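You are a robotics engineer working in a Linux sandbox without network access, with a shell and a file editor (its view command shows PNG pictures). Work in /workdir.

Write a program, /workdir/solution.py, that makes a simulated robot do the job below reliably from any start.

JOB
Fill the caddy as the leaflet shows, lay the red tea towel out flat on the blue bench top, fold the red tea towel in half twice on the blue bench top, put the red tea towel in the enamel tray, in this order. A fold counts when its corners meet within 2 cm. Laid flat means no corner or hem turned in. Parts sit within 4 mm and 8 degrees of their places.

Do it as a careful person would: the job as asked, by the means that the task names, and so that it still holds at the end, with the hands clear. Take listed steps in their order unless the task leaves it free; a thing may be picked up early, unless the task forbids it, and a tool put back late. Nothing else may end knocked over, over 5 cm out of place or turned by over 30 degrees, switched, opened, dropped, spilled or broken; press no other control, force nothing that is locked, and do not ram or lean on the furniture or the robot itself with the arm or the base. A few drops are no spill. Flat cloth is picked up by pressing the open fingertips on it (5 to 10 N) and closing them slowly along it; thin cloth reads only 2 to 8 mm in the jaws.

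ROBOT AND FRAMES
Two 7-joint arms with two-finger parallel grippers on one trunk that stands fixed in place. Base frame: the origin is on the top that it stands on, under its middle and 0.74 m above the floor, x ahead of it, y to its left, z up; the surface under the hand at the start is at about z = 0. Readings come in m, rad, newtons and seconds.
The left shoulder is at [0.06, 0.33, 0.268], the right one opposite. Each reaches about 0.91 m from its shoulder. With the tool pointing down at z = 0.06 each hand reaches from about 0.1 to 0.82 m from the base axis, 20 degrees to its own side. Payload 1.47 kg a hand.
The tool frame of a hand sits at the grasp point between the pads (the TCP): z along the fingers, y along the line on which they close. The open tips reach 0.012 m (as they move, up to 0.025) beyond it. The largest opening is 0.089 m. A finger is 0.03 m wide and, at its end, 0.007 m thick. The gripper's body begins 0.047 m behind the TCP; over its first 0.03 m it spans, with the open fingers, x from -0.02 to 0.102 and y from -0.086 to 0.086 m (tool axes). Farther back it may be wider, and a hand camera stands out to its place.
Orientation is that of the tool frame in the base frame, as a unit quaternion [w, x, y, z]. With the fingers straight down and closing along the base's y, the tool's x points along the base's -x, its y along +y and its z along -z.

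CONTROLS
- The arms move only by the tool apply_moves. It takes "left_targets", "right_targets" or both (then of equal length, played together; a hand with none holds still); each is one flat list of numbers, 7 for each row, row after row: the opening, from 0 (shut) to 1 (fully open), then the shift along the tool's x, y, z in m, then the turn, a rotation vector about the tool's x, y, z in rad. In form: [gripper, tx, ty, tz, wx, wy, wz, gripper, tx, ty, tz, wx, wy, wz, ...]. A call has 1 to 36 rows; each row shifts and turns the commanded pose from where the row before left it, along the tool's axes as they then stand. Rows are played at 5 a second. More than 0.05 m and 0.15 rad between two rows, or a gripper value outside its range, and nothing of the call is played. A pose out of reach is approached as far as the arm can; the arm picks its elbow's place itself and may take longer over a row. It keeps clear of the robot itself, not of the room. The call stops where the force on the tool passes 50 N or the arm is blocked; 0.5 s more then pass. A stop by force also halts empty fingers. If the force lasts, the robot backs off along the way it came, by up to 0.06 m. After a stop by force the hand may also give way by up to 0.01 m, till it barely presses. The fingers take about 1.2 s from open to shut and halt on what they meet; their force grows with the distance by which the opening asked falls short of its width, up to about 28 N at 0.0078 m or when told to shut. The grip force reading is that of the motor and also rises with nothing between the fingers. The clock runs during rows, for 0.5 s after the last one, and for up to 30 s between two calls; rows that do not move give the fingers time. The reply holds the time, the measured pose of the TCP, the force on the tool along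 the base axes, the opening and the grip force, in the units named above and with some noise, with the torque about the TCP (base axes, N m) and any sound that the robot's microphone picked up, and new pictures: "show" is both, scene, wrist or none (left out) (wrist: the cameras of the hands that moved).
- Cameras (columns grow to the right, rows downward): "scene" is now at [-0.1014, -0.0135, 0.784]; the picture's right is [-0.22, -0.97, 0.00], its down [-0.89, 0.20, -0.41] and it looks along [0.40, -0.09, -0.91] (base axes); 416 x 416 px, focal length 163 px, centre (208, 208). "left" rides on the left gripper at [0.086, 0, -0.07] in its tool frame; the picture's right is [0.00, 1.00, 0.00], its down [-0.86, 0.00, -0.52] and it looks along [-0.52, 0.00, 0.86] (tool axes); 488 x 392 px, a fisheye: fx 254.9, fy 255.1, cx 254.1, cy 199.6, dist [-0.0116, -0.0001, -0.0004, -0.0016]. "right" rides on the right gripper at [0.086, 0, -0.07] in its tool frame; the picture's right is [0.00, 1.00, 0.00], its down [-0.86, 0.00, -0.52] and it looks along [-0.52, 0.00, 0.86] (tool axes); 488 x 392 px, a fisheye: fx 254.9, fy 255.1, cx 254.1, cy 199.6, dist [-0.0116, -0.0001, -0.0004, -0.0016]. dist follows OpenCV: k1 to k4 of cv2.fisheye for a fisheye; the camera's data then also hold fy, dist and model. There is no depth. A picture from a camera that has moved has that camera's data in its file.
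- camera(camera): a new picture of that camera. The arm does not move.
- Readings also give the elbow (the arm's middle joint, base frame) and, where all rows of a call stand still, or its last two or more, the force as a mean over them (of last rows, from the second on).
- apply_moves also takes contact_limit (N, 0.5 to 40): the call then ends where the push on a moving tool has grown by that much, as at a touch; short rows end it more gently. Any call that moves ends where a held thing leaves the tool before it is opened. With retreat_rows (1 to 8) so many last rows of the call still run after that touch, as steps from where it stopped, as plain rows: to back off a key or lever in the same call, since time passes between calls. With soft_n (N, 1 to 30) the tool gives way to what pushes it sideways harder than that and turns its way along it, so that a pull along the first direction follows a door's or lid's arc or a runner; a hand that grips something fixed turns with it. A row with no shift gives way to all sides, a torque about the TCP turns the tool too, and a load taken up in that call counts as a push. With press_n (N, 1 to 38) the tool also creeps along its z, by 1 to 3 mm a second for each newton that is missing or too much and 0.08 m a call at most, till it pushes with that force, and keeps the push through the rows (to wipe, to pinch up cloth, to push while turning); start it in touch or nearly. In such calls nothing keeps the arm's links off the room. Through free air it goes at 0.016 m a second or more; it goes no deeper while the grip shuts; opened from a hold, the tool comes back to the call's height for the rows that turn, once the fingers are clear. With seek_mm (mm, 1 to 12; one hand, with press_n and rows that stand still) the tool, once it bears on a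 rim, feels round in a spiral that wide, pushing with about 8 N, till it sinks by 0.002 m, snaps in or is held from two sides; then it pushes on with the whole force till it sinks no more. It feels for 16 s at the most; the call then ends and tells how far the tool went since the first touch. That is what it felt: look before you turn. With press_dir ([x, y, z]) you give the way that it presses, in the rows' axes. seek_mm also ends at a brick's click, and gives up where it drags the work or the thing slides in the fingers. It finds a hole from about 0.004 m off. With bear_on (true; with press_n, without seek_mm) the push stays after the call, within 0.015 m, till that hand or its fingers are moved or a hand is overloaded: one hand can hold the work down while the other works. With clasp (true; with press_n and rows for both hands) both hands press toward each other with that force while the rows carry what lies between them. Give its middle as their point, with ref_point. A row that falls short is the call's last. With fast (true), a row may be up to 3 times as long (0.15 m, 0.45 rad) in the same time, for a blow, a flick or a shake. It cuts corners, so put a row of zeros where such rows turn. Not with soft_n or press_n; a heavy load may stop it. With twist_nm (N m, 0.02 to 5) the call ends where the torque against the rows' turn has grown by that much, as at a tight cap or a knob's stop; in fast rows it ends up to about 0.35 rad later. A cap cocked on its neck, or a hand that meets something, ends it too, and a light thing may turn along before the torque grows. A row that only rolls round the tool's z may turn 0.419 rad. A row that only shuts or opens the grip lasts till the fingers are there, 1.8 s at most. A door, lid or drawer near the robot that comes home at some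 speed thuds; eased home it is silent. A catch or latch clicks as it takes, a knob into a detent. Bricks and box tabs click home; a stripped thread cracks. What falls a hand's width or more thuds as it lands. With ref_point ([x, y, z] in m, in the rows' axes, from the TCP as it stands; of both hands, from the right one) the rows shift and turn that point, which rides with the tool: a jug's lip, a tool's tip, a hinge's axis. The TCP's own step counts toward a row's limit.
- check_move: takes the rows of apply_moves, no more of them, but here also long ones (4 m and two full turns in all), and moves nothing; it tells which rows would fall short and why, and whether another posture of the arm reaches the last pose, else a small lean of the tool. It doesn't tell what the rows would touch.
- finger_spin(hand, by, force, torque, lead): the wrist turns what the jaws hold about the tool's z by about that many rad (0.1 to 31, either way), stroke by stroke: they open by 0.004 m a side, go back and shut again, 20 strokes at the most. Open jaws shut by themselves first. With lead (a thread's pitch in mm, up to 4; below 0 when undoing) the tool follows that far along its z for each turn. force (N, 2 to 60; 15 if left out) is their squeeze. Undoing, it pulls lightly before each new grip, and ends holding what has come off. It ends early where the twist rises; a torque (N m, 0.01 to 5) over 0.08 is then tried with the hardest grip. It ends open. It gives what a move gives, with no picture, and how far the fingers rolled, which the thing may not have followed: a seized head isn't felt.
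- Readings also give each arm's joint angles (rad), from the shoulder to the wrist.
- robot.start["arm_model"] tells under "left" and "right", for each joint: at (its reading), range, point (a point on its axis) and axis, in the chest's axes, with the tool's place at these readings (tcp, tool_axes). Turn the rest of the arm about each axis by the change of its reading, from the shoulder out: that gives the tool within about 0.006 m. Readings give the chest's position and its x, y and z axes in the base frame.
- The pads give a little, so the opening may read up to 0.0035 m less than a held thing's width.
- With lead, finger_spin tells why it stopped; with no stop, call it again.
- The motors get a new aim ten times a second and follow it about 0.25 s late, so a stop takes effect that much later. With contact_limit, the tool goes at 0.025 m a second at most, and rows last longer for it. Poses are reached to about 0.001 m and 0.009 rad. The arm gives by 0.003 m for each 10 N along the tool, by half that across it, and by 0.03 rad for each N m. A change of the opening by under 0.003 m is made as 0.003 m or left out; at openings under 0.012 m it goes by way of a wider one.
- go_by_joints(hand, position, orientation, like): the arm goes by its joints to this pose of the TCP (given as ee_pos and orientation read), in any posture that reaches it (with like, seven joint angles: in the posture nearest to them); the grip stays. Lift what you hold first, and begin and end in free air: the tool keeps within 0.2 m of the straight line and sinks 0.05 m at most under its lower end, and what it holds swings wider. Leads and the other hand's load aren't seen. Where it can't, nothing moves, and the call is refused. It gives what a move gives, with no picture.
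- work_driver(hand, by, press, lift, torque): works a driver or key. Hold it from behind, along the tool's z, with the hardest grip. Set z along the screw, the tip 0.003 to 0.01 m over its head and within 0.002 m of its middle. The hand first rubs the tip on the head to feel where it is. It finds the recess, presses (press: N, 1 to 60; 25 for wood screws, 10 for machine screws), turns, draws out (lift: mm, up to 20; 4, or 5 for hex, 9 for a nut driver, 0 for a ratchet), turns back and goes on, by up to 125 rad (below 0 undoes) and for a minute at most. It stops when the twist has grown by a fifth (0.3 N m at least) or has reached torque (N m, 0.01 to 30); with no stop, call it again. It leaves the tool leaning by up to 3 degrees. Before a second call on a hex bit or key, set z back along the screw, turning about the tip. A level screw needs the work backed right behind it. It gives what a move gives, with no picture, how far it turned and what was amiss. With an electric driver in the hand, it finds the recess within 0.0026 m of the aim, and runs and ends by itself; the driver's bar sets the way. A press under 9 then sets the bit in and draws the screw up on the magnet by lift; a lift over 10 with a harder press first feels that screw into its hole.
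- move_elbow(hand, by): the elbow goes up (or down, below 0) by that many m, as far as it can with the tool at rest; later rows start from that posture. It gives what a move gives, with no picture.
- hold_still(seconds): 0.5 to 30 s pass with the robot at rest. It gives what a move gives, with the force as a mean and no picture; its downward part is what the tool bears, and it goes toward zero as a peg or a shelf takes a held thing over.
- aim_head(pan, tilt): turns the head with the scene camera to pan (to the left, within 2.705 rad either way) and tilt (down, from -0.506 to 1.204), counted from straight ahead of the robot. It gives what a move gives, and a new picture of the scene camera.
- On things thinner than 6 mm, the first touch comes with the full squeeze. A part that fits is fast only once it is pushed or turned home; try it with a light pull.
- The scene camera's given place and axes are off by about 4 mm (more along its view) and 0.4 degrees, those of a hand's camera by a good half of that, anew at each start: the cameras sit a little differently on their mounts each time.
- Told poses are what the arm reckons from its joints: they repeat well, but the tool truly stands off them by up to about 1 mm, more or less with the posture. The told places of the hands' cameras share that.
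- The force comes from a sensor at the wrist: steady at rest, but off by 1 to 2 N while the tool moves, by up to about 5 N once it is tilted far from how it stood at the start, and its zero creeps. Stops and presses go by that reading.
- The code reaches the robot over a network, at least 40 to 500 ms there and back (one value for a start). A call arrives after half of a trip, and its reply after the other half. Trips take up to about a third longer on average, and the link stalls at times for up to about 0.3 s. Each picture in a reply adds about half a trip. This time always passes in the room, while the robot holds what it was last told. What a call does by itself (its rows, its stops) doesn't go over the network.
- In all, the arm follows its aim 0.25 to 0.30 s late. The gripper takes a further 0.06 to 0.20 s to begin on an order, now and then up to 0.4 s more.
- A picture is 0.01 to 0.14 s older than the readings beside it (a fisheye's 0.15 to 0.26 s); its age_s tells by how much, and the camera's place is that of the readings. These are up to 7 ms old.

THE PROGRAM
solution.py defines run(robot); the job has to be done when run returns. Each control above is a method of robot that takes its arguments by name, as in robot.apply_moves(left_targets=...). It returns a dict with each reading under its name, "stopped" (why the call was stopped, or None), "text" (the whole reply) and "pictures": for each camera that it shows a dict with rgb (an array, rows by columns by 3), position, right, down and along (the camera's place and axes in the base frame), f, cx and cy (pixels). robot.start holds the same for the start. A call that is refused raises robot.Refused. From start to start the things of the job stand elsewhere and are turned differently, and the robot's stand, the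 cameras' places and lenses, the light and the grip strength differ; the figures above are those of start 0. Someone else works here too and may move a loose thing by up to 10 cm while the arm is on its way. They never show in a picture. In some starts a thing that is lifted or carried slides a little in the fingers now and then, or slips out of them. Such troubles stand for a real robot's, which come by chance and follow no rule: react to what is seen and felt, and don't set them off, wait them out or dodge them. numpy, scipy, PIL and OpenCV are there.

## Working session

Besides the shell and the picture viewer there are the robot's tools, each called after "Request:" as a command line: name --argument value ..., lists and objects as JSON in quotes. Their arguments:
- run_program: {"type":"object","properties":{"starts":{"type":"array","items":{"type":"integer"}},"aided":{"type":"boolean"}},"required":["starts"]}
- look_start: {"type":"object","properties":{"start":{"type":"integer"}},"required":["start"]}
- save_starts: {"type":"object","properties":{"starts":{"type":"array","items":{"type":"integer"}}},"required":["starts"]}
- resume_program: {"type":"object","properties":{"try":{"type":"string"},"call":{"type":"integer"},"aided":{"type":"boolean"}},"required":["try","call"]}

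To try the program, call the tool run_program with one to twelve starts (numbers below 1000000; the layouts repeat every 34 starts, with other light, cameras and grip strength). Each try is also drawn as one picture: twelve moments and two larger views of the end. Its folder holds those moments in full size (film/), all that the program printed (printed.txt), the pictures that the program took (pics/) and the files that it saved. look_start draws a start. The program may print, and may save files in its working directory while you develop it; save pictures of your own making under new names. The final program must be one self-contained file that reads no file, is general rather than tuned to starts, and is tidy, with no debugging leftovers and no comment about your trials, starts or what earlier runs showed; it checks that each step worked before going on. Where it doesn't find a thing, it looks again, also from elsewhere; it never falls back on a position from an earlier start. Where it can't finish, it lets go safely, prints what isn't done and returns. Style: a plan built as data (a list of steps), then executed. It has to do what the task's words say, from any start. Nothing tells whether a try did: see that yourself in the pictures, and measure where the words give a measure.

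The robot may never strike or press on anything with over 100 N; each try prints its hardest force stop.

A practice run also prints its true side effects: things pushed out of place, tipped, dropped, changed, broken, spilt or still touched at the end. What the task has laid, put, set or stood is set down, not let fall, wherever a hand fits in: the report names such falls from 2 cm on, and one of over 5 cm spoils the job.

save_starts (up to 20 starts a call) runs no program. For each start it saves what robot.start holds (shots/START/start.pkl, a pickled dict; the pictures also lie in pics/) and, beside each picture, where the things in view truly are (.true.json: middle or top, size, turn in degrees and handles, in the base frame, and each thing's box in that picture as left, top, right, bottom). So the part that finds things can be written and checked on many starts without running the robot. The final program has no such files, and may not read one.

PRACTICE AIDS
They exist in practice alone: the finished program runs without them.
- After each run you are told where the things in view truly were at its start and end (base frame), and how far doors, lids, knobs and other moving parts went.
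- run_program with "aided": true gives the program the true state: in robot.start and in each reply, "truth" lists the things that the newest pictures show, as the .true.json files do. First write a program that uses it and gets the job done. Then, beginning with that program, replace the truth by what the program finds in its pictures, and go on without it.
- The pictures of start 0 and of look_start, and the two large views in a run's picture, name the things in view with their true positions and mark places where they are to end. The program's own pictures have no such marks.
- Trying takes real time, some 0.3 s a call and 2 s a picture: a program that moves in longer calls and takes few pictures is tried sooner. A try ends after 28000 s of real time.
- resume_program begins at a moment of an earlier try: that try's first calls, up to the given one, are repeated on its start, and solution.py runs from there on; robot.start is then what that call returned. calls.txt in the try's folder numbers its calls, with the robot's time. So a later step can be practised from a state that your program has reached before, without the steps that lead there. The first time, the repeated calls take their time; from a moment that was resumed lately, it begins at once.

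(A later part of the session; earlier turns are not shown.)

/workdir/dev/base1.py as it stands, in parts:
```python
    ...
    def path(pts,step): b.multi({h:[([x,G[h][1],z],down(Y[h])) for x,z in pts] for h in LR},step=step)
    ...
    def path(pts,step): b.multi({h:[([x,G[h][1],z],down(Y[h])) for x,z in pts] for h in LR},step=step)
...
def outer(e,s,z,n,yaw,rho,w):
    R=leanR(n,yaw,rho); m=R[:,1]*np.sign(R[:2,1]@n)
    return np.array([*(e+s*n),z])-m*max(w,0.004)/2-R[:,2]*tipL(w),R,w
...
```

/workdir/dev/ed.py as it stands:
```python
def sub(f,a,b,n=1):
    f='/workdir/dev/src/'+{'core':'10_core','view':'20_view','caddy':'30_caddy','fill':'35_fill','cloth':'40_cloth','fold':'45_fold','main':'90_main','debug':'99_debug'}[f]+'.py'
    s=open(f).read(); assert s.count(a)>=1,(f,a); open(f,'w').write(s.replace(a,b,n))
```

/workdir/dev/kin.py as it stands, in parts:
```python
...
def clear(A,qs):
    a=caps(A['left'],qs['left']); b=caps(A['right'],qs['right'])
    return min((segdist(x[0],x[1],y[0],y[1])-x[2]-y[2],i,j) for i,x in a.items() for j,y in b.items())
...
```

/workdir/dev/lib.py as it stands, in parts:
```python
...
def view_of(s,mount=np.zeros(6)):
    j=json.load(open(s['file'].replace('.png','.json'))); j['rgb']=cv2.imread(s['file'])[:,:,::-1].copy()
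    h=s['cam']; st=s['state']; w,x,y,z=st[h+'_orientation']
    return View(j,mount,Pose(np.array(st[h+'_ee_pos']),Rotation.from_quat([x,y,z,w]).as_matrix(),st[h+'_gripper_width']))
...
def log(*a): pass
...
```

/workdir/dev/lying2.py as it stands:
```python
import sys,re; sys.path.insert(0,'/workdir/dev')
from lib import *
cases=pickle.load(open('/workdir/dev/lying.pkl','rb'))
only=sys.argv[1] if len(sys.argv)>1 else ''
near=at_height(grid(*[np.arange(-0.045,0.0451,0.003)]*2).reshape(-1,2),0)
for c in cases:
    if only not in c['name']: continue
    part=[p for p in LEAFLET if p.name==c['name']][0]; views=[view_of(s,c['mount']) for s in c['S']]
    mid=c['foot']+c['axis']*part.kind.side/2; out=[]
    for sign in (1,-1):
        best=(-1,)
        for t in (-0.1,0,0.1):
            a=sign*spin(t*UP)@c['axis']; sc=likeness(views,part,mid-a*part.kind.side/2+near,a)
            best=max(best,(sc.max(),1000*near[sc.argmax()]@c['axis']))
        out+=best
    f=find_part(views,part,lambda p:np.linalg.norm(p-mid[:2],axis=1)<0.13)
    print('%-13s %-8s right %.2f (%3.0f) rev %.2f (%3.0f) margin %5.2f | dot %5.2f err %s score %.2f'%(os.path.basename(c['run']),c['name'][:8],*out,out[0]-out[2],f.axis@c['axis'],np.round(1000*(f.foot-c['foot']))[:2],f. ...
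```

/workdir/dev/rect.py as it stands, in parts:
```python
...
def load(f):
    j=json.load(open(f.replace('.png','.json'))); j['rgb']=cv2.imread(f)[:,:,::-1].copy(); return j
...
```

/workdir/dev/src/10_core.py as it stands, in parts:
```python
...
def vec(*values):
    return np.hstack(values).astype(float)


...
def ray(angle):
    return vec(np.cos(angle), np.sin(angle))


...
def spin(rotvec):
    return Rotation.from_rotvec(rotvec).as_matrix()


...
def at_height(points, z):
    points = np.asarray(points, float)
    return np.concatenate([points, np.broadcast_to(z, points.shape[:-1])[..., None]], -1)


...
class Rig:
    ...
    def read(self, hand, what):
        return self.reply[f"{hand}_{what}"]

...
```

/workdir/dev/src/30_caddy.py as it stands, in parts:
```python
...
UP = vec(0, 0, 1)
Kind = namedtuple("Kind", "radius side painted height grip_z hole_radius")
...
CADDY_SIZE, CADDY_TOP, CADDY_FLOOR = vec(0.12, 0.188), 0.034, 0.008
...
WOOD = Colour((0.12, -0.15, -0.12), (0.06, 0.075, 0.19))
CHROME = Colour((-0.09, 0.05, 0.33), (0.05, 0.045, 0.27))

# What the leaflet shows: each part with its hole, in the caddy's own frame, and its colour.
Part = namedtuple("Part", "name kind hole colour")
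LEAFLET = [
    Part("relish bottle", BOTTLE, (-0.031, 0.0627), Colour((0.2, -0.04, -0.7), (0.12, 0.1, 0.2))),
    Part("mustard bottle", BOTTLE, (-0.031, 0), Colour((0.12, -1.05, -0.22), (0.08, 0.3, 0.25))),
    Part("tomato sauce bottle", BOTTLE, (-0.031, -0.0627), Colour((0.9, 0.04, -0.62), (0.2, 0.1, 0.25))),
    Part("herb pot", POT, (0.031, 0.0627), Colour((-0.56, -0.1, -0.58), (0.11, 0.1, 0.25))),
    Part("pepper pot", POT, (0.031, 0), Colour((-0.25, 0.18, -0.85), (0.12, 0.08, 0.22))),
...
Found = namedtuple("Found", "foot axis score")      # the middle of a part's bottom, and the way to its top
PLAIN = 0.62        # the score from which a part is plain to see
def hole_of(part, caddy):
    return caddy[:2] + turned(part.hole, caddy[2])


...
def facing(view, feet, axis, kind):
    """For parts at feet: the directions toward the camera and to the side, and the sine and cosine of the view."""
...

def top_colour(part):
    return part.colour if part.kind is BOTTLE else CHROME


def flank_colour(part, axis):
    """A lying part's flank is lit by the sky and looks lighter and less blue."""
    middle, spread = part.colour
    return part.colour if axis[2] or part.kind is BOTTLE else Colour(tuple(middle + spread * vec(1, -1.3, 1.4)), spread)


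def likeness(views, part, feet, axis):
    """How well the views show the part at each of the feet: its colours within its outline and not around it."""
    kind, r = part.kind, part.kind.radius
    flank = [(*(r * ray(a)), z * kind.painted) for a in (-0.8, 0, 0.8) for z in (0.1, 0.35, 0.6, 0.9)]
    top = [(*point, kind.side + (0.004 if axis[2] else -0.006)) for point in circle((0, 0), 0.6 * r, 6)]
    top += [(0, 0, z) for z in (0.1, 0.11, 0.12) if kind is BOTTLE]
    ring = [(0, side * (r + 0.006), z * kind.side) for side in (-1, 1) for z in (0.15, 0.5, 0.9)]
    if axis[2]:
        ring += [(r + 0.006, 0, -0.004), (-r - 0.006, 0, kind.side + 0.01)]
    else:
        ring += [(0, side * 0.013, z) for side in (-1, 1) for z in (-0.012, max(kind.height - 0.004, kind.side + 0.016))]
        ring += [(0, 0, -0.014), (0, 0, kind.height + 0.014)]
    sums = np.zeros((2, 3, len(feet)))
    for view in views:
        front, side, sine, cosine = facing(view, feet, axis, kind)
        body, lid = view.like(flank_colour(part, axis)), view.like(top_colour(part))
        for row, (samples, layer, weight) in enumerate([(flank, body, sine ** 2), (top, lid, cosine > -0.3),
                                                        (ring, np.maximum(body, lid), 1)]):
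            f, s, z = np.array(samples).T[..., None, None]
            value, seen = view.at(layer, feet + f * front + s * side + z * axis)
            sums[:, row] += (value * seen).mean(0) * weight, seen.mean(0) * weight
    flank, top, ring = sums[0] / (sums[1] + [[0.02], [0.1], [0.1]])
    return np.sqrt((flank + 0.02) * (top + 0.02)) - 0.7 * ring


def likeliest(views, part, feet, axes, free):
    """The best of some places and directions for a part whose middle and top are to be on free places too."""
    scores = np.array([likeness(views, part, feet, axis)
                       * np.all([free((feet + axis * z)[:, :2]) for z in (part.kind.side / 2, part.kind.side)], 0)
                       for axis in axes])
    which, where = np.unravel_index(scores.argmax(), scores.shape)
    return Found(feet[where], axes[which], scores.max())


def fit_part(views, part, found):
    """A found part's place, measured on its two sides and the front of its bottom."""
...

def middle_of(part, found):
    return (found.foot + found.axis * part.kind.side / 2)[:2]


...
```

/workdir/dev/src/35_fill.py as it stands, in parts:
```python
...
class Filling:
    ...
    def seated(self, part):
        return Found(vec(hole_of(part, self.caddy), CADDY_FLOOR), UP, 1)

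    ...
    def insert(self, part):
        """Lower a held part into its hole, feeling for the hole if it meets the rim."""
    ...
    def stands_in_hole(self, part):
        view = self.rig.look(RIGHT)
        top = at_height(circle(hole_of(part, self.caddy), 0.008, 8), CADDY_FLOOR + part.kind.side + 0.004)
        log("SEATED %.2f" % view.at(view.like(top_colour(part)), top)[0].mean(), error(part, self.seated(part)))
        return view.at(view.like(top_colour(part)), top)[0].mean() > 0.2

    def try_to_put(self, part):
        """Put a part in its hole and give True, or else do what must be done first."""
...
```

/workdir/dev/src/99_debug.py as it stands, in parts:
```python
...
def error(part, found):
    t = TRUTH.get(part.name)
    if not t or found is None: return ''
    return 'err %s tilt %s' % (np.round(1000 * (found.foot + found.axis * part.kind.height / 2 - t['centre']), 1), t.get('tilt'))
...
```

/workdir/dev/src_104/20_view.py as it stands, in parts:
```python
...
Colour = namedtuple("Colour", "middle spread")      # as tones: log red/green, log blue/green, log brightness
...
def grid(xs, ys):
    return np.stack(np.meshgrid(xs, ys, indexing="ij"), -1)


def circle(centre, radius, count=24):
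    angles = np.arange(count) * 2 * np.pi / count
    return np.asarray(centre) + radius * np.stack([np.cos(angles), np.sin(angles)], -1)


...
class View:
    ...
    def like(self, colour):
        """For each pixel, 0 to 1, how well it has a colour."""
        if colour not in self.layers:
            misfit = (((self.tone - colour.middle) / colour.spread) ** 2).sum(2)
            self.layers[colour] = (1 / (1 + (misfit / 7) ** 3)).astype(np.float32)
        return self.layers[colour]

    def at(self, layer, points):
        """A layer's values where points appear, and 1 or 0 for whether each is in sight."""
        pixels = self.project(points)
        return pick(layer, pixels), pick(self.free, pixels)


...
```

```bash
cd /workdir && grep -h 'SEATED' runs/113_start435/log.txt runs/114_start450/log.txt | cut -c1-100 | sed -n '6p;12p'; cd dev && python3 - <<'E'
from ed import sub
sub('caddy','''Kind = namedtuple("Kind", "radius side painted height grip_z hole_radius")
BOTTLE = Kind(radius=0.021, side=0.09, painted=0.09, height=0.13, grip_z=0.087, hole_radius=0.0217)
POT = Kind(radius=0.016, side=0.066, painted=0.046, height=0.07, grip_z=0.06, hole_radius=0.0167)
''','''Kind = namedtuple("Kind", "radius side painted cap height grip_z hole_radius")
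BOTTLE = Kind(radius=0.021, side=0.09, painted=0.09, cap=0.112, height=0.13, grip_z=0.087, hole_radius=0.0217)
POT = Kind(radius=0.016, side=0.066, painted=0.046, cap=0.07, height=0.07, grip_z=0.06, hole_radius=0.0167)
''')
sub('caddy','''def find_part(views, part, free):''','''def right_way_round(views, part, found):
    """A lying part with its top at the end that differs more from its middle: a cap is narrower, or of metal."""
    kind, (foot, axis, score) = part.kind, found
    end, angles = np.linspace(0.005, 0.012, 3), np.linspace(-1, 1, 6)[:, None, None]
    along = vec(end, np.linspace(0.25, 0.7, 7) * kind.cap, kind.cap - end)[:, None] * axis
    votes = []
    for view in views:
        front, side, sine, _ = facing(view, foot, axis, kind)
        tones, seen = view.at(view.tone, foot + along + kind.radius * (np.sin(angles) * side + np.cos(angles) * front))
        changes = np.linalg.norm(tones - np.median(tones[:, 3:-3], 1, keepdims=True), axis=-1).clip(0, 0.5)
        votes.append(seen.min() * sine ** 4 * (changes[:, -3:] - changes[:, :3]).mean())
    log("VOTES", np.round(votes, 2))
    return found if sum(votes) >= 0 else Found(foot + kind.cap * axis, -axis, score)


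def find_part(views, part, free):''')
sub('caddy','''        best = lying if lying.score > best.score + 0.11 else best
''','''        best = right_way_round(views, part, lying) if lying.score > best.score + 0.11 else best
''')
E
cd .. && cat > /tmp/e.py <<'E'
import sys; sys.path.insert(0,'/workdir/dev')
import lib
from lib import *
cases=pickle.load(open('/workdir/dev/lying.pkl','rb'))
V=[]
lib.log=lambda t,v: V.append(round(float(sum(v)),2))
near=at_height(grid(*[np.arange(-0.045,0.0451,0.002)]*2).reshape(-1,2),0)
for c in cases:
    part=[p for p in LEAFLET if p.name==c['name']][0]; views=[view_of(s,c['mount']) for s in c['S']]; kind=part.kind
    if part.kind is POT and 'salt' not in part.name and int(c['run'][-1])%2: continue
    mid=c['foot']+c['axis']*part.kind.side/2; V.clear(); out=[]
    for sign in (1,-1):
        f=likeliest(views,part,mid-sign*c['axis']*kind.side/2+near,[sign*c['axis']],lambda p:np.ones(len(p),bool))
        g=fit_part(views,part,right_way_round(views,part,f)); out.append(np.round(1000*(g.foot-c['foot']))[:2].tolist())
    print('%-13s %-8s'%(os.path.basename(c['run']),c['name'][:8]),V,out)
E
python3 /tmp/e.py
```

```text
SEATED 0.97 err [ 1.3 -0.9  0. ] tilt 0
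SEATED 0.00 err [ 190.1 -298.3   27. ] tilt 89
088_start41   tomato s [0.28, -0.41] [[2.0, -1.0], [2.0, -1.0]]
089_start57   mustard  [0.23, -0.51] [[-3.0, 3.0], [-3.0, 3.0]]
090_start322  salt pot [0.28, -0.34] [[1.0, -3.0], [1.0, -3.0]]
094_start1026 pepper p [1.31, 0.48] [[0.0, -1.0], [-1.0, -97.0]]
104_start310  herb pot [1.17, 0.89] [[-1.0, 2.0], [1.0, -56.0]]
104_start314  salt pot [0.46, -0.31] [[1.0, -3.0], [1.0, -3.0]]
113_start413  salt pot [0.73, 0.18] [[-0.0, -1.0], [-31.0, 59.0]]
113_start414  tomato s [0.72, -0.75] [[0.0, 2.0], [0.0, 2.0]]
113_start414  tomato s [0.25, -0.3] [[-2.0, 1.0], [-1.0, 1.0]]
113_start415  relish b [0.8, -0.93] [[3.0, -1.0], [3.0, -1.0]]
113_start422  tomato s [0.76, -0.97] [[-1.0, -0.0], [-1.0, -0.0]]
113_start426  herb pot [1.89, 1.53] [[-1.0, 0.0], [-42.0, 41.0]]
113_start428  mustard  [0.66, -1.37] [[-2.0, -0.0], [-2.0, 0.0]]
113_start435  salt pot [0.63, -0.06] [[-1.0, -0.0], [-1.0, -0.0]]
113_start438  pepper p [0.63, -1.26] [[-0.0, 0.0], [-2.0, 1.0]]
113_start441  salt pot [0.86, -0.76] [[-2.0, -0.0], [-2.0, -0.0]]
114_start438  pepper p [0.6, -1.31] [[-1.0, 0.0], [-0.0, 0.0]]
114_start442  pepper p [1.55, -1.22] [[2.0, -2.0], [2.0, -2.0]]
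114_start444  mustard  [0.86, -1.25] [[0.0, 1.0], [-0.0, 0.0]]
114_start448  relish b [0.57, -0.58] [[1.0, -1.0], [1.0, -1.0]]
114_start449  mustard  [-0.07, -0.29] [[-70.0, 73.0], [1.0, -2.0]]
114_start449  mustard  [0.64, -0.83] [[3.0, 0.0], [3.0, 0.0]]
114_start449  mustard  [0.46, -0.45] [[3.0, -1.0], [4.0, -1.0]]
114_start449  mustard  [0.32, -0.19] [[3.0, -1.0], [3.0, -1.0]]
114_start450  mustard  [0.26, -1.37] [[-2.0, -1.0], [-2.0, -1.0]]
114_start450  salt pot [0.39, -0.13] [[-3.0, -3.0], [-3.0, -3.0]]
114_start451  relish b [0.69, -0.65] [[-3.0, 0.0], [-3.0, -0.0]]
114_start451  relish b [0.26, -0.37] [[-5.0, -2.0], [-6.0, -2.0]]
```

```bash
cd /workdir && grep -n 'SEATED 0.00' -B42 runs/114_start450/log.txt | cut -c1-170 | grep -v 'FOUND [rmth]' | tail -42; cat > /tmp/e.py <<'E'
import sys; sys.path.insert(0,'/workdir/dev')
import lib
from lib import *
cases=pickle.load(open('/workdir/dev/lying.pkl','rb'))
near=at_height(grid(*[np.arange(-0.045,0.0451,0.002)]*2).reshape(-1,2),0)
D=[]
for c in cases:
    part=[p for p in LEAFLET if p.name==c['name']][0]; kind=part.kind
    if part.kind is POT and 'salt' not in part.name: continue
    views=[view_of(s,c['mount']) for s in c['S']]
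    mid=c['foot']+c['axis']*part.kind.side/2
    D.append((part,views,[likeliest(views,part,mid-sign*c['axis']*kind.side/2+near,[sign*c['axis']],lambda p:np.ones(len(p),bool)) for sign in (1,-1)]))
def vote(views,part,found,e,wb,amax,clip):
    kind, (foot, axis, score) = part.kind, found
    end, angles = np.linspace(*e, 3), np.linspace(-amax,amax, 6)[:, None, None]
    along = vec(end, np.linspace(0.25, 0.7, 7) * kind.cap, kind.cap - end)[:, None] * axis
    votes = [];w=0
    for view in views:
        front, side, sine, _ = facing(view, foot, axis, kind)
        tones, seen = view.at(view.tone, foot + along + kind.radius * (np.sin(angles) * side + np.cos(angles) * front))
        changes = np.linalg.norm((tones - np.median(tones[:, 3:-3], 1, keepdims=True))*(1,1,wb), axis=-1).clip(0, clip)
        votes.append(seen.min() * sine ** 4 * (changes[:, -3:] - changes[:, :3]).mean()); w+=seen.min()*sine**4
    return sum(votes)/w/clip
for e in ((0.005,0.012),(0.007,0.012),(0.008,0.014)):
  for wb in (1,0.5):
    for amax in (1,1.2):
      for clip in (0.5,0.25):
        r={k:np.array([[vote(v,p,f[0],e,wb,amax,clip),-vote(v,p,f[1],e,wb,amax,clip)] for p,v,f in D if p.kind is k]) for k in (BOTTLE,POT)}
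        print(e,wb,amax,clip,'bottle',np.sort(r[BOTTLE].ravel())[:3].round(2),'salt',np.sort(r[POT].ravel())[:3].round(2))
E
python3 /tmp/e.py
```

```text
193-  #123 apply r [0.5257, -0.6028, 0.2082] F [0.3, 0.1, -0.8] w 0.0319 27.6 t 239.2 elb [ 0.16 -0.4   0.54]
194-  #124 pic 30 right
195-OVER [ 0.7 -1.2]
196-  #125 apply r [0.5276, -0.604, 0.1113] F [0.3, 0.2, -0.7] w 0.0319 27.9 t 240.9 elb [ 0.18 -0.42  0.52]
197-  >> stopped in row 3 (right hand): the force on the tool changed by as much as was asked; the commanded pose now lies on the row's line, as far along as the tool got
198-  #126 apply r [0.5271, -0.604, 0.0912] F [0.2, 0.4, -0.4] w 0.0319 27.9 t 242.8 elb [ 0.19 -0.43  0.52]
199-DEPTH 0.0312 4
200-  >> the right tool went since the first touch: [0.0, -0.0003, 0.0001]
201-  #127 apply r [0.5273, -0.6044, 0.0677] F [3.0, 2.5, 8.8] w 0.0319 27.9 t 261.4 elb [ 0.2  -0.43  0.51]
202-  #128 apply r [0.5272, -0.6046, 0.0677] F [5.5, 0.8, 2.9] w 0.0319 28.4 t 262.3 elb [ 0.2  -0.43  0.51]
203-  >> stopped in row 2 (right hand): the force on the tool changed by as much as was asked; the commanded pose now lies on the row's line, as far along as the tool got
204-  #129 apply r [0.5272, -0.6046, 0.0677] F [0.3, 0.5, 0.4] w 0.0319 27.7 t 263.3 elb [ 0.2  -0.43  0.51]
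205-DEPTH 0.0077 9
206-  #130 apply r [0.5272, -0.6046, 0.0677] F [0.2, 0.3, 0.1] w 0.0437 0.0 t 264.6 elb [ 0.2  -0.43  0.51]
207-  #131 apply r [0.526, -0.6044, 0.1119] F [0.3, 0.1, -0.4] w 0.0437 0.1 t 265.6 elb [ 0.18 -0.42  0.52]
208-  #132 apply r [0.5264, -0.6041, 0.2] F [0.4, 0.2, -0.8] w 0.0437 0.1 t 266.9 elb [ 0.16 -0.4   0.54]
209-  #133 pic 31 right
210-SEATED 0.82 err [-2.9  0.9  0. ] tilt 0
211-STEP put the salt pot in the caddy call 133
212-pose [ 0.3273 -0.4471  0.06  ] yaw -15 lean -0
213-  #134 go_by r [0.3269, -0.4472, 0.2099] F [0.4, 0.1, 0.0] w 0.0439 0.1 t 269.2 elb [-0.04 -0.24  0.54]
214-  #135 apply r [0.3267, -0.4462, 0.1403] F [0.0, -0.1, -0.4] w 0.0516 0.0 t 270.4 elb [-0.01 -0.26  0.55]
215-  #136 pic 32 right
216-STILL 0.83 0.83 err [ 0.3 -1.1  0. ] tilt 0
217-    err [ 0.  -1.7  0. ] tilt 0
218-  #137 apply r [0.3279, -0.4486, 0.0601] F [0.4, 0.1, 0.1] w 0.0516 0.1 t 274.9 elb [ 0.05 -0.3   0.56]
219-  #138 apply r [0.3277, -0.4484, 0.06] F [0.2, 0.3, 0.3] w 0.0317 28.2 t 276.4 elb [ 0.05 -0.3   0.56]
220-  #139 apply r [0.3267, -0.4485, 0.2082] F [0.3, 0.1, -1.0] w 0.0317 0.2 t 278.2 elb [-0.04 -0.24  0.54]
221-  >> heard: thud
222-  >> stopped in row 1 (right hand): the held thing left the tool; the commanded pose is now the measured one
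223-  #140 apply r [0.3365, -0.4585, 0.2074] F [0.3, 0.2, -0.1] w 0.0 22.0 t 279.0 elb [-0.03 -0.25  0.54]
224-  #141 apply r [0.5157, -0.6658, 0.2067] F [0.2, 0.1, -0.3] w 0.0 22.5 t 281.7 elb [ 0.17 -0.42  0.53]
225-  #142 pic 33 right
226-OVER [ 1.3 -1.5]
227-  #143 apply r [0.5175, -0.6674, 0.1129] F [0.4, 0.1, -0.2] w 0.0 22.7 t 283.7 elb [ 0.19 -0.44  0.51]
228-  #144 apply r [0.5172, -0.6682, 0.0543] F [0.3, 0.0, 0.2] w 0.0 22.6 t 286.7 elb [ 0.21 -0.46  0.49]
229-DEPTH -0.0057 4
230-  #145 apply r [0.5177, -0.6691, 0.0566] F [0.3, 0.3, 3.3] w 0.0439 0.1 t 288.4 elb [ 0.21 -0.46  0.49]
231-  #146 apply r [0.5171, -0.6681, 0.0985] F [0.5, 0.2, -0.4] w 0.0437 0.0 t 289.5 elb [ 0.2  -0.45  0.51]
232-  #147 apply r [0.5171, -0.668, 0.2001] F [0.4, -0.1, -0.4] w 0.0437 0.0 t 290.9 elb [ 0.18 -0.43  0.52]
233-  #148 pic 34 right
234:SEATED 0.00 err [ 190.1 -298.3   27. ] tilt 89
(0.005, 0.012) 1 1 0.5 bottle [-0.03  0.12  0.15] salt [-0.13  0.02  0.17]
(0.005, 0.012) 1 1 0.25 bottle [-0.01  0.05  0.07] salt [-0.08 -0.02  0.3 ]
(0.005, 0.012) 1 1.2 0.5 bottle [-0.03  0.16  0.2 ] salt [-0.1   0.03  0.22]
(0.005, 0.012) 1 1.2 0.25 bottle [-0.01  0.11  0.11] salt [-0.05 -0.    0.29]
(0.005, 0.012) 0.5 1 0.5 bottle [0.01 0.15 0.16] salt [-0.11  0.    0.09]
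(0.005, 0.012) 0.5 1 0.25 bottle [0.01 0.06 0.08] salt [-0.15 -0.    0.18]
(0.005, 0.012) 0.5 1.2 0.5 bottle [-0.01  0.17  0.24] salt [-0.09  0.01  0.13]
(0.005, 0.012) 0.5 1.2 0.25 bottle [0.01 0.09 0.13] salt [-0.13  0.01  0.21]
(0.007, 0.012) 1 1 0.5 bottle [-0.03  0.14  0.15] salt [-0.08  0.05  0.14]
(0.007, 0.012) 1 1 0.25 bottle [-0.02  0.06  0.07] salt [-0.14  0.07  0.28]
(0.007, 0.012) 1 1.2 0.5 bottle [-0.03  0.16  0.2 ] salt [-0.06  0.04  0.19]
(0.007, 0.012) 1 1.2 0.25 bottle [-0.01  0.11  0.11] salt [-0.11  0.07  0.29]
(0.007, 0.012) 0.5 1 0.5 bottle [0.02 0.15 0.23] salt [-0.06  0.02  0.07]
(0.007, 0.012) 0.5 1 0.25 bottle [0.02 0.06 0.1 ] salt [-0.11  0.04  0.15]
(0.007, 0.012) 0.5 1.2 0.5 bottle [-0.    0.16  0.24] salt [-0.05  0.02  0.11]
(0.007, 0.012) 0.5 1.2 0.25 bottle [0.03 0.1  0.13] salt [-0.09  0.04  0.19]
(0.008, 0.014) 1 1 0.5 bottle [-0.03  0.11  0.14] salt [-0.04  0.03  0.09]
(0.008, 0.014) 1 1 0.25 bottle [-0.01  0.05  0.05] salt [-0.08  0.05  0.2 ]
(0.008, 0.014) 1 1.2 0.5 bottle [-0.02  0.15  0.16] salt [-0.02  0.02  0.14]
(0.008, 0.014) 1 1.2 0.25 bottle [-0.    0.1   0.11] salt [-0.03  0.04  0.21]
(0.008, 0.014) 0.5 1 0.5 bottle [0.01 0.12 0.19] salt [-0.03  0.01  0.04]
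(0.008, 0.014) 0.5 1 0.25 bottle [0.02 0.05 0.07] salt [-0.06  0.02  0.09]
(0.008, 0.014) 0.5 1.2 0.5 bottle [-0.01  0.14  0.22] salt [-0.02  0.01  0.08]
(0.008, 0.014) 0.5 1.2 0.25 bottle [0.03 0.09 0.12] salt [-0.04  0.02  0.15]
```

```bash
cd /workdir && cat > /tmp/e.py <<'E'
import sys; sys.path.insert(0,'/workdir/dev')
import lib
from lib import *
cases=pickle.load(open('/workdir/dev/lying.pkl','rb'))
A=[];B=[]
for c in cases:
    part=[p for p in LEAFLET if p.name==c['name']][0]; kind=part.kind
    if part.kind is not POT: continue
    views=[view_of(s,c['mount']) for s in c['S']]; foot,axis=c['foot'],c['axis']; prof=[]
    zs=np.array([0.004,0.02,0.05,0.056,0.06,0.063,0.066,0.069,0.074]); angles=np.linspace(-0.7,0.7,5)[:,None,None]
    for view in views:
        front, side, sine, _ = facing(view, foot, axis, kind)
        t,s=view.at(view.tone, foot + zs[:,None]*axis + 0.015 * (np.sin(angles) * side + np.cos(angles) * front))
        if s.min()>0.9 and sine>0.85: prof.append(t)
    P=np.concatenate(prof); A.append(P[:,5:7].reshape(-1,3))
    print(os.path.basename(c['run']),c['name'][:4],len(prof),'bright',np.median(P[...,2],0).round(2),'cap',np.median(P[:,5:7],(0,1)).round(2),'foot',np.median(P[:,:2],(0,1)).round(2))
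A=np.vstack(A); print(np.percentile(A,(10,25,50,75,90),axis=0))
E
python3 /tmp/e.py
```

```text
089_start221 herb 5 bright [-0.13 -0.1  -0.11  0.21  0.42  0.45  0.2  -0.1  -0.07] cap [-0.15  0.09  0.28] foot [-0.46 -0.32 -0.12]
090_start322 salt 2 bright [ 0.45  0.46  0.47  0.43  0.3   0.27  0.12 -0.3  -0.43] cap [0.01 0.03 0.18] foot [-0.07  0.03  0.45]
094_start1026 pepp 4 bright [-0.65 -0.64 -0.57 -0.42  0.24  0.26  0.21 -0.16 -0.08] cap [-0.13  0.09  0.23] foot [-0.09  0.06 -0.64]
104_start310 herb 4 bright [-0.23 -0.16 -0.1   0.34  0.5   0.43 -0.04  0.04  0.12] cap [-0.2   0.14  0.16] foot [-0.51 -0.39 -0.21]
104_start314 salt 1 bright [ 0.48  0.45  0.43  0.22  0.07  0.01 -0.42 -0.61 -0.55] cap [-0.04  0.09 -0.27] foot [-0.08  0.03  0.48]
113_start413 salt 2 bright [ 0.46  0.44  0.4   0.38  0.13  0.14 -0.15 -0.36 -0.31] cap [-0.12  0.1   0.01] foot [-0.09  0.04  0.45]
113_start419 herb 4 bright [-0.34 -0.39 -0.44 -0.37 -0.06 -0.   -0.09 -0.33 -0.29] cap [-0.1   0.07 -0.04] foot [-0.47 -0.33 -0.35]
113_start419 herb 4 bright [-0.28 -0.31 -0.32 -0.11  0.19  0.23  0.06 -0.21 -0.15] cap [-0.12  0.1   0.15] foot [-0.48 -0.35 -0.3 ]
113_start426 herb 6 bright [-0.14 -0.15 -0.14 -0.06  0.35  0.39  0.26 -0.07 -0.15] cap [-0.12  0.07  0.33] foot [-0.44 -0.28 -0.14]
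113_start431 pepp 6 bright [-0.53 -0.64 -0.55 -0.43  0.09  0.18  0.24 -0.03  0.04] cap [-0.11  0.08  0.2 ] foot [-0.09  0.09 -0.58]
113_start435 salt 6 bright [ 0.46  0.46  0.47  0.42  0.3   0.29  0.07 -0.25 -0.21] cap [-0.12  0.09  0.14] foot [-0.08  0.03  0.46]
113_start438 pepp 5 bright [-0.46 -0.51 -0.43 -0.    0.35  0.34  0.11 -0.2  -0.13] cap [-0.14  0.09  0.18] foot [-0.08  0.06 -0.5 ]
113_start441 salt 5 bright [ 0.46  0.5   0.48  0.44  0.12  0.21  0.15 -0.07 -0.09] cap [-0.12  0.09  0.15] foot [-0.08  0.04  0.49]
114_start419 herb 4 bright [-0.3  -0.36 -0.43 -0.41 -0.04  0.03 -0.03 -0.26 -0.29] cap [-0.1   0.05  0.03] foot [-0.48 -0.34 -0.33]
114_start419 herb 4 bright [-0.3  -0.3  -0.29 -0.02  0.22  0.25  0.07 -0.19 -0.11] cap [-0.13  0.09  0.14] foot [-0.47 -0.33 -0.3 ]
114_start438 pepp 5 bright [-0.43 -0.51 -0.46  0.02  0.34  0.32  0.09 -0.17 -0.16] cap [-0.14  0.1   0.17] foot [-0.08  0.06 -0.48]
114_start442 pepp 6 bright [-0.54 -0.56 -0.58 -0.22  0.06  0.03 -0.08 -0.18 -0.14] cap [-0.15  0.11 -0.01] foot [-0.07  0.08 -0.55]
114_start443 pepp 3 bright [-0.57 -0.61 -0.57 -0.19  0.22  0.24  0.04 -0.2  -0.14] cap [-0.12  0.09  0.11] foot [-0.09  0.08 -0.59]
114_start450 salt 1 bright [ 0.53  0.51  0.5   0.34  0.22  0.11 -0.31 -0.32 -0.01] cap [0.07 0.   0.03] foot [-0.07  0.02  0.52]
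[[-0.2039  0.0415 -0.213 ]
 [-0.1579  0.0619 -0.0421]
 [-0.1213  0.0864  0.1384]
 [-0.0953  0.1139  0.3246]
 [-0.0734  0.1473  0.4629]]
```

```bash
cd /workdir/dev && python3 - <<'E'
from ed import sub
import re
t=open('src/30_caddy.py').read()
a=t.index('def right_way_round'); b=t.index('def find_part(views')
open('/tmp/rwr.py','w').write(t[a:b])
t=t[:a]+t[b:]
t=t.replace('best = right_way_round(views, part, lying) if','best = lying if').replace('painted cap height','painted height').replace(' cap=0.112,','').replace(' cap=0.07,','')
a=t.index('def top_colour'); b=t.index('    sums = np.zeros((2, 3, len(feet)))')
t=t[:a]+'''def colours_of(part, axis):
    """The colours of a part's flank and top. As a pot lies, its flank is lit by the sky and its cap mirrors the bench."""
    if part.kind is BOTTLE:
        return part.colour, part.colour
    middle, spread = part.colour
    return (part.colour, CHROME) if axis[2] else (Colour(tuple(middle + spread * vec(1, -1.3, 1.4)), spread), DULL_CHROME)


def samples_of(kind, axis):
    """Points on a part's flank, on its top and just outside it: toward the camera, to the side and along its axis."""
    r = kind.radius
    flank = [(*(r * ray(a)), z * kind.painted) for a in (-0.8, 0, 0.8) for z in (0.1, 0.35, 0.6, 0.9)]
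    top = [(*point, kind.side + (0.004 if axis[2] else -0.003)) for point in circle((0, 0), 0.6 * r, 6)]
    top += [(0, 0, z) for z in (0.1, 0.11, 0.12) if kind is BOTTLE]
    ring = [(0, side * (r + 0.006), z * kind.side) for side in (-1, 1) for z in (0.15, 0.5, 0.9)]
    if axis[2]:
        return flank, top, ring + [(r + 0.006, 0, -0.004), (-r - 0.006, 0, kind.side + 0.01)]
    ring += [(0, side * 0.013, z) for side in (-1, 1) for z in (-0.012, max(kind.height - 0.004, kind.side + 0.016))]
    ring += [(0, side * 0.019, z) for side in (-1, 1) for z in (0.102, 0.105, 0.108) if kind is BOTTLE]
    return flank, top, ring + [(0, 0, -0.014), (0, 0, kind.height + 0.014)]


def likeness(views, part, feet, axis):
    """How well the views show the part at each of the feet: its colours within its outline and not around it."""
    flank, top, ring = samples_of(part.kind, axis)
'''+t[b:]
t=t.replace('''        front, side, sine, cosine = facing(view, feet, axis, kind)
        body, lid = view.like(flank_colour(part, axis)), view.like(top_colour(part))
''','''        front, side, sine, cosine = facing(view, feet, axis, part.kind)
        body, lid = map(view.like, colours_of(part, axis))
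''')
t=t.replace('''CHROME = Colour((-0.09, 0.05, 0.33), (0.05, 0.045, 0.27))
''','''CHROME = Colour((-0.09, 0.05, 0.33), (0.05, 0.045, 0.27))
DULL_CHROME = Colour((-0.125, 0.085, 0.1), (0.04, 0.035, 0.15))
''')
open('src/30_caddy.py','w').write(t)
sub('fill','''        top = at_height(circle(hole_of(part, self.caddy), 0.008, 8), CADDY_FLOOR + part.kind.side + 0.004)
        log("SEATED %.2f" % view.at(view.like(top_colour(part)), top)[0].mean(), error(part, self.seated(part)))
        return view.at(view.like(top_colour(part)), top)[0].mean() > 0.2
''','''        top = at_height(circle(hole_of(part, self.caddy), 0.008, 8), CADDY_FLOOR + part.kind.side + 0.004)
        share = view.at(view.like(colours_of(part, UP)[1]), top)[0].mean()
        log("SEATED %.2f" % share, error(part, self.seated(part)))
        return share > 0.2
''')
E
cd .. && grep -n 'top_colour\|flank_colour' dev/src/*.py; (OMP_NUM_THREADS=1 python3 dev/lying2.py bottle > /tmp/a.txt &  OMP_NUM_THREADS=1 python3 dev/lying2.py pot > /tmp/b.txt; wait); cat /tmp/a.txt /tmp/b.txt
```

```text
088_start41   tomato s right 0.88 (  2) rev 0.75 (  4) margin  0.14 | dot  1.00 err [ 2. -1.] score 0.88
089_start57   mustard  right 0.87 ( -6) rev 0.74 (  9) margin  0.13 | dot  1.00 err [-3.  3.] score 0.88
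113_start414  tomato s right 0.87 ( -0) rev 0.71 ( 24) margin  0.16 | dot  1.00 err [0. 2.] score 0.85
113_start414  tomato s right 0.85 ( -0) rev 0.71 ( 24) margin  0.14 | dot  1.00 err [-2.  1.] score 0.86
113_start415  relish b right 0.89 (  0) rev 0.69 ( 17) margin  0.20 | dot  1.00 err [ 3. -0.] score 0.89
113_start422  tomato s right 0.96 (  0) rev 0.75 ( 17) margin  0.21 | dot  1.00 err [-1. -0.] score 0.96
113_start428  mustard  right 0.97 ( -0) rev 0.79 ( 12) margin  0.18 | dot  1.00 err [-2. -1.] score 0.97
114_start444  mustard  right 0.85 ( -6) rev 0.83 (  9) margin  0.02 | dot  1.00 err [0. 1.] score 0.85
114_start448  relish b right 0.80 (  8) rev 0.71 ( 23) margin  0.09 | dot  1.00 err [ 1. -1.] score 0.81
114_start449  mustard  right 0.79 (-13) rev 0.56 (  6) margin  0.23 | dot  1.00 err [ 1. -2.] score 0.80
114_start449  mustard  right 0.91 (  4) rev 0.73 ( 15) margin  0.18 | dot  1.00 err [3. 0.] score 0.91
114_start449  mustard  right 0.74 (  1) rev 0.72 ( 22) margin  0.03 | dot  1.00 err [ 4. -1.] score 0.75
114_start449  mustard  right 0.56 ( -2) rev 0.51 ( 11) margin  0.05 | dot -1.00 err [-85.  59.] score 0.51
114_start450  mustard  right 0.94 (  4) rev 0.76 ( 13) margin  0.18 | dot  1.00 err [-2. -1.] score 0.95
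114_start451  relish b right 0.88 (  2) rev 0.71 ( 19) margin  0.16 | dot  1.00 err [-3.  0.] score 0.88
114_start451  relish b right 0.82 ( -1) rev 0.66 ( 31) margin  0.17 | dot  1.00 err [-6. -2.] score 0.82
089_start221  herb pot right 0.61 ( -3) rev 0.09 (-13) margin  0.52 | dot  1.00 err [-3. -3.] score 0.62
090_start322  salt pot right 0.63 (  0) rev 0.74 ( -2) margin -0.11 | dot -1.00 err [47. 36.] score 0.74
094_start1026 pepper p right 0.53 ( -3) rev 0.06 ( 18) margin  0.47 | dot  1.00 err [ 0. -1.] score 0.53
104_start310  herb pot right 0.56 ( -0) rev 0.10 ( -9) margin  0.45 | dot  1.00 err [-1.  2.] score 0.60
104_start314  salt pot right 0.85 (  0) rev 0.88 ( -3) margin -0.03 | dot -1.00 err [-1. 65.] score 0.88
113_start413  salt pot right 0.93 (  1) rev 0.90 ( -3) margin  0.03 | dot  1.00 err [-0. -1.] score 0.94
113_start419  herb pot right 0.68 (  2) rev 0.14 ( -5) margin  0.54 | dot  1.00 err [2. 0.] score 0.70
113_start419  herb pot right 0.68 ( -2) rev 0.12 ( -6) margin  0.56 | dot  1.00 err [ 0. -0.] score 0.70
113_start426  herb pot right 0.70 (  0) rev 0.13 ( -4) margin  0.57 | dot  1.00 err [-1.  0.] score 0.70
113_start431  pepper p right 0.61 ( -1) rev 0.23 ( 11) margin  0.38 | dot  1.00 err [-4. -3.] score 0.63
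113_start435  salt pot right 0.82 ( -3) rev 0.81 ( -3) margin  0.01 | dot -1.00 err [57. 36.] score 0.81
113_start438  pepper p right 0.51 ( -6) rev 0.17 ( 10) margin  0.34 | dot  1.00 err [-2.  1.] score 0.50
113_start441  salt pot right 0.76 ( -0) rev 0.73 ( -0) margin  0.02 | dot  1.00 err [-2. -0.] score 0.77
114_start419  herb pot right 0.68 (  0) rev 0.13 ( -5) margin  0.55 | dot  1.00 err [0. 1.] score 0.68
114_start419  herb pot right 0.67 ( -2) rev 0.12 ( -6) margin  0.55 | dot  1.00 err [-0. -0.] score 0.67
114_start438  pepper p right 0.56 ( -6) rev 0.16 (  8) margin  0.40 | dot  1.00 err [-0.  0.] score 0.56
114_start442  pepper p right 0.56 (  1) rev 0.27 (  6) margin  0.29 | dot  1.00 err [ 2. -3.] score 0.55
114_start443  pepper p right 0.56 ( -4) rev 0.23 ( 42) margin  0.33 | dot  1.00 err [-3. -1.] score 0.57
114_start450  salt pot right 0.58 (  0) rev 0.85 ( -3) margin -0.28 | dot -0.99 err [ 4. 65.] score 0.87
```

```bash
cd /workdir/dev && python3 - <<'E'
from ed import sub
sub('caddy','DULL_CHROME = Colour((-0.125, 0.085, 0.1), (0.04, 0.035, 0.15))\n','')
sub('caddy','''    """The colours of a part's flank and top. As a pot lies, its flank is lit by the sky and its cap mirrors the bench."""
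    if part.kind is BOTTLE:
        return part.colour, part.colour
    middle, spread = part.colour
    return (part.colour, CHROME) if axis[2] else (Colour(tuple(middle + spread * vec(1, -1.3, 1.4)), spread), DULL_CHROME)
''','''    """The colours of a part's flank and top; a lying pot's flank is lit by the sky and looks lighter and less blue."""
    if part.kind is BOTTLE:
        return part.colour, part.colour
    middle, spread = part.colour
    return part.colour if axis[2] else Colour(tuple(middle + spread * vec(1, -1.3, 1.4)), spread), CHROME
''')
sub('caddy','(0.004 if axis[2] else -0.003)','(0.004 if axis[2] else -0.006)')
sub('caddy','''    ring += [(0, side * 0.019, z) for side in (-1, 1) for z in (0.102, 0.105, 0.108) if kind is BOTTLE]\n''','')
sub('caddy','''Kind = namedtuple("Kind", "radius side painted height grip_z hole_radius")
BOTTLE = Kind(radius=0.021, side=0.09, painted=0.09, height=0.13, grip_z=0.087, hole_radius=0.0217)
POT = Kind(radius=0.016, side=0.066, painted=0.046, height=0.07, grip_z=0.06, hole_radius=0.0167)
''','''Kind = namedtuple("Kind", "radius side painted cap height grip_z hole_radius")
BOTTLE = Kind(radius=0.021, side=0.09, painted=0.09, cap=0.112, height=0.13, grip_z=0.087, hole_radius=0.0217)
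POT = Kind(radius=0.016, side=0.066, painted=0.046, cap=0.07, height=0.07, grip_z=0.06, hole_radius=0.0167)
''')
t=open('src/30_caddy.py').read()
a=t.index('def find_part(views'); b=t.index('def middle_of')
t=t[:a]+'''def cap_sign(views, part, found):
    """How much more a lying part's top differs from its middle than its foot does: a cap is narrower, or of metal."""
    kind, (foot, axis, _) = part.kind, found
    end, angles = np.linspace(0.006, 0.012, 3), np.linspace(-1.1, 1.1, 6)[:, None, None]
    line = foot + np.outer(vec(end, np.linspace(0.25, 0.7, 7) * kind.cap, kind.cap - end), axis)
    sign = 0
    for view in views:
        front, side, sine, _ = facing(view, foot, axis, kind)
        tones, seen = view.at(view.tone, line + kind.radius * (np.sin(angles) * side + np.cos(angles) * front))
        changes = np.linalg.norm(tones - np.median(tones[:, 3:-3], 1, keepdims=True), axis=-1).clip(0, 0.5)
        sign += seen.min() * sine ** 4 * (changes[:, -3:] - changes[:, :3]).mean()
    return sign


def find_part(views, part, free):
    """Where a part stands, or lies, if that fits clearly better; free tells which places it could be at."""
    places = grid(np.arange(0.06, 0.6, 0.006), np.arange(-0.99, -0.25, 0.006)).reshape(-1, 2)
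    places, near = places[free(places)], at_height(grid(*[np.arange(-0.006, 0.0061, 0.002)] * 2).reshape(-1, 2), 0)
    search = partial(likeliest, views, part, free)
    best = search(search(at_height(places, 0), [UP]).foot + near, [UP])
    if best.score < PLAIN:
        foot, axis, _ = search(at_height(places, part.kind.radius), at_height(circle((0, 0), 1, 24), 0))
        ways = [search(end + near, [spin(turn * UP) @ way for turn in (-0.1, 0, 0.1)])
                for end, way in ((foot, axis), (foot + part.kind.cap * axis, -axis))]
        lying = max(ways, key=lambda found: found.score + cap_sign(views, part, found))
        best = lying if lying.score > best.score + 0.11 else best
    return fit_part(views, part, best)


'''+t[b:]
t=t.replace('def likeliest(views, part, feet, axes, free):','def likeliest(views, part, free, feet, axes):')
open('src/30_caddy.py','w').write(t)
E
cd .. ; (OMP_NUM_THREADS=1 python3 dev/lying2.py bottle > /tmp/a.txt &  OMP_NUM_THREADS=1 python3 dev/lying2.py pot > /tmp/b.txt; wait); cat /tmp/a.txt /tmp/b.txt | cut -c1-23,67-
```

```text
088_start41   tomato s 7 | dot  1.00 err [ 2. -1.] score 0.87
089_start57   mustard  8 | dot  1.00 err [-3.  3.] score 0.89
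113_start414  tomato s 7 | dot  1.00 err [0. 2.] score 0.86
113_start414  tomato s 3 | dot  1.00 err [-2.  1.] score 0.83
113_start415  relish b 9 | dot  1.00 err [ 3. -0.] score 0.88
113_start422  tomato s 9 | dot  1.00 err [-1. -0.] score 0.95
113_start428  mustard  9 | dot  1.00 err [-2. -0.] score 0.97
114_start444  mustard  1 | dot  1.00 err [0. 1.] score 0.85
114_start448  relish b 7 | dot  1.00 err [ 0. -1.] score 0.86
114_start449  mustard  0 | dot  1.00 err [ 1. -2.] score 0.82
114_start449  mustard  7 | dot  1.00 err [3. 0.] score 0.90
114_start449  mustard  4 | dot  1.00 err [ 4. -1.] score 0.75
114_start449  mustard  1 | dot  1.00 err [ 4. -1.] score 0.55
114_start450  mustard  8 | dot  1.00 err [-2. -1.] score 0.94
114_start451  relish b 6 | dot  1.00 err [-3.  0.] score 0.88
114_start451  relish b 4 | dot  1.00 err [-6. -2.] score 0.75
089_start221  herb pot 7 | dot  1.00 err [-3. -3.] score 0.75
090_start322  salt pot 8 | dot  1.00 err [ 0. -3.] score 0.93
094_start1026 pepper p 8 | dot  1.00 err [ 0. -1.] score 0.66
104_start310  herb pot 4 | dot  1.00 err [-1.  2.] score 0.81
104_start314  salt pot 3 | dot  1.00 err [ 1. -3.] score 0.96
113_start413  salt pot 3 | dot  1.00 err [-0. -1.] score 0.98
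113_start419  herb pot 2 | dot  1.00 err [2. 0.] score 0.76
113_start419  herb pot 8 | dot  1.00 err [ 1. -0.] score 0.71
113_start426  herb pot 7 | dot  1.00 err [-2.  0.] score 0.80
113_start431  pepper p 3 | dot  1.00 err [-4. -3.] score 0.69
113_start435  salt pot 3 | dot  1.00 err [-1. -0.] score 0.97
113_start438  pepper p 9 | dot  1.00 err [-1.  0.] score 0.62
113_start441  salt pot 2 | dot  1.00 err [-2. -0.] score 0.92
114_start419  herb pot 1 | dot  1.00 err [0. 1.] score 0.73
114_start419  herb pot 9 | dot  1.00 err [0. 0.] score 0.73
114_start438  pepper p 1 | dot  1.00 err [-0.  0.] score 0.63
114_start442  pepper p 5 | dot  1.00 err [ 2. -2.] score 0.60
114_start443  pepper p 9 | dot  1.00 err [-3. -1.] score 0.59
114_start450  salt pot 1 | dot  0.99 err [-4. -3.] score 0.92
```

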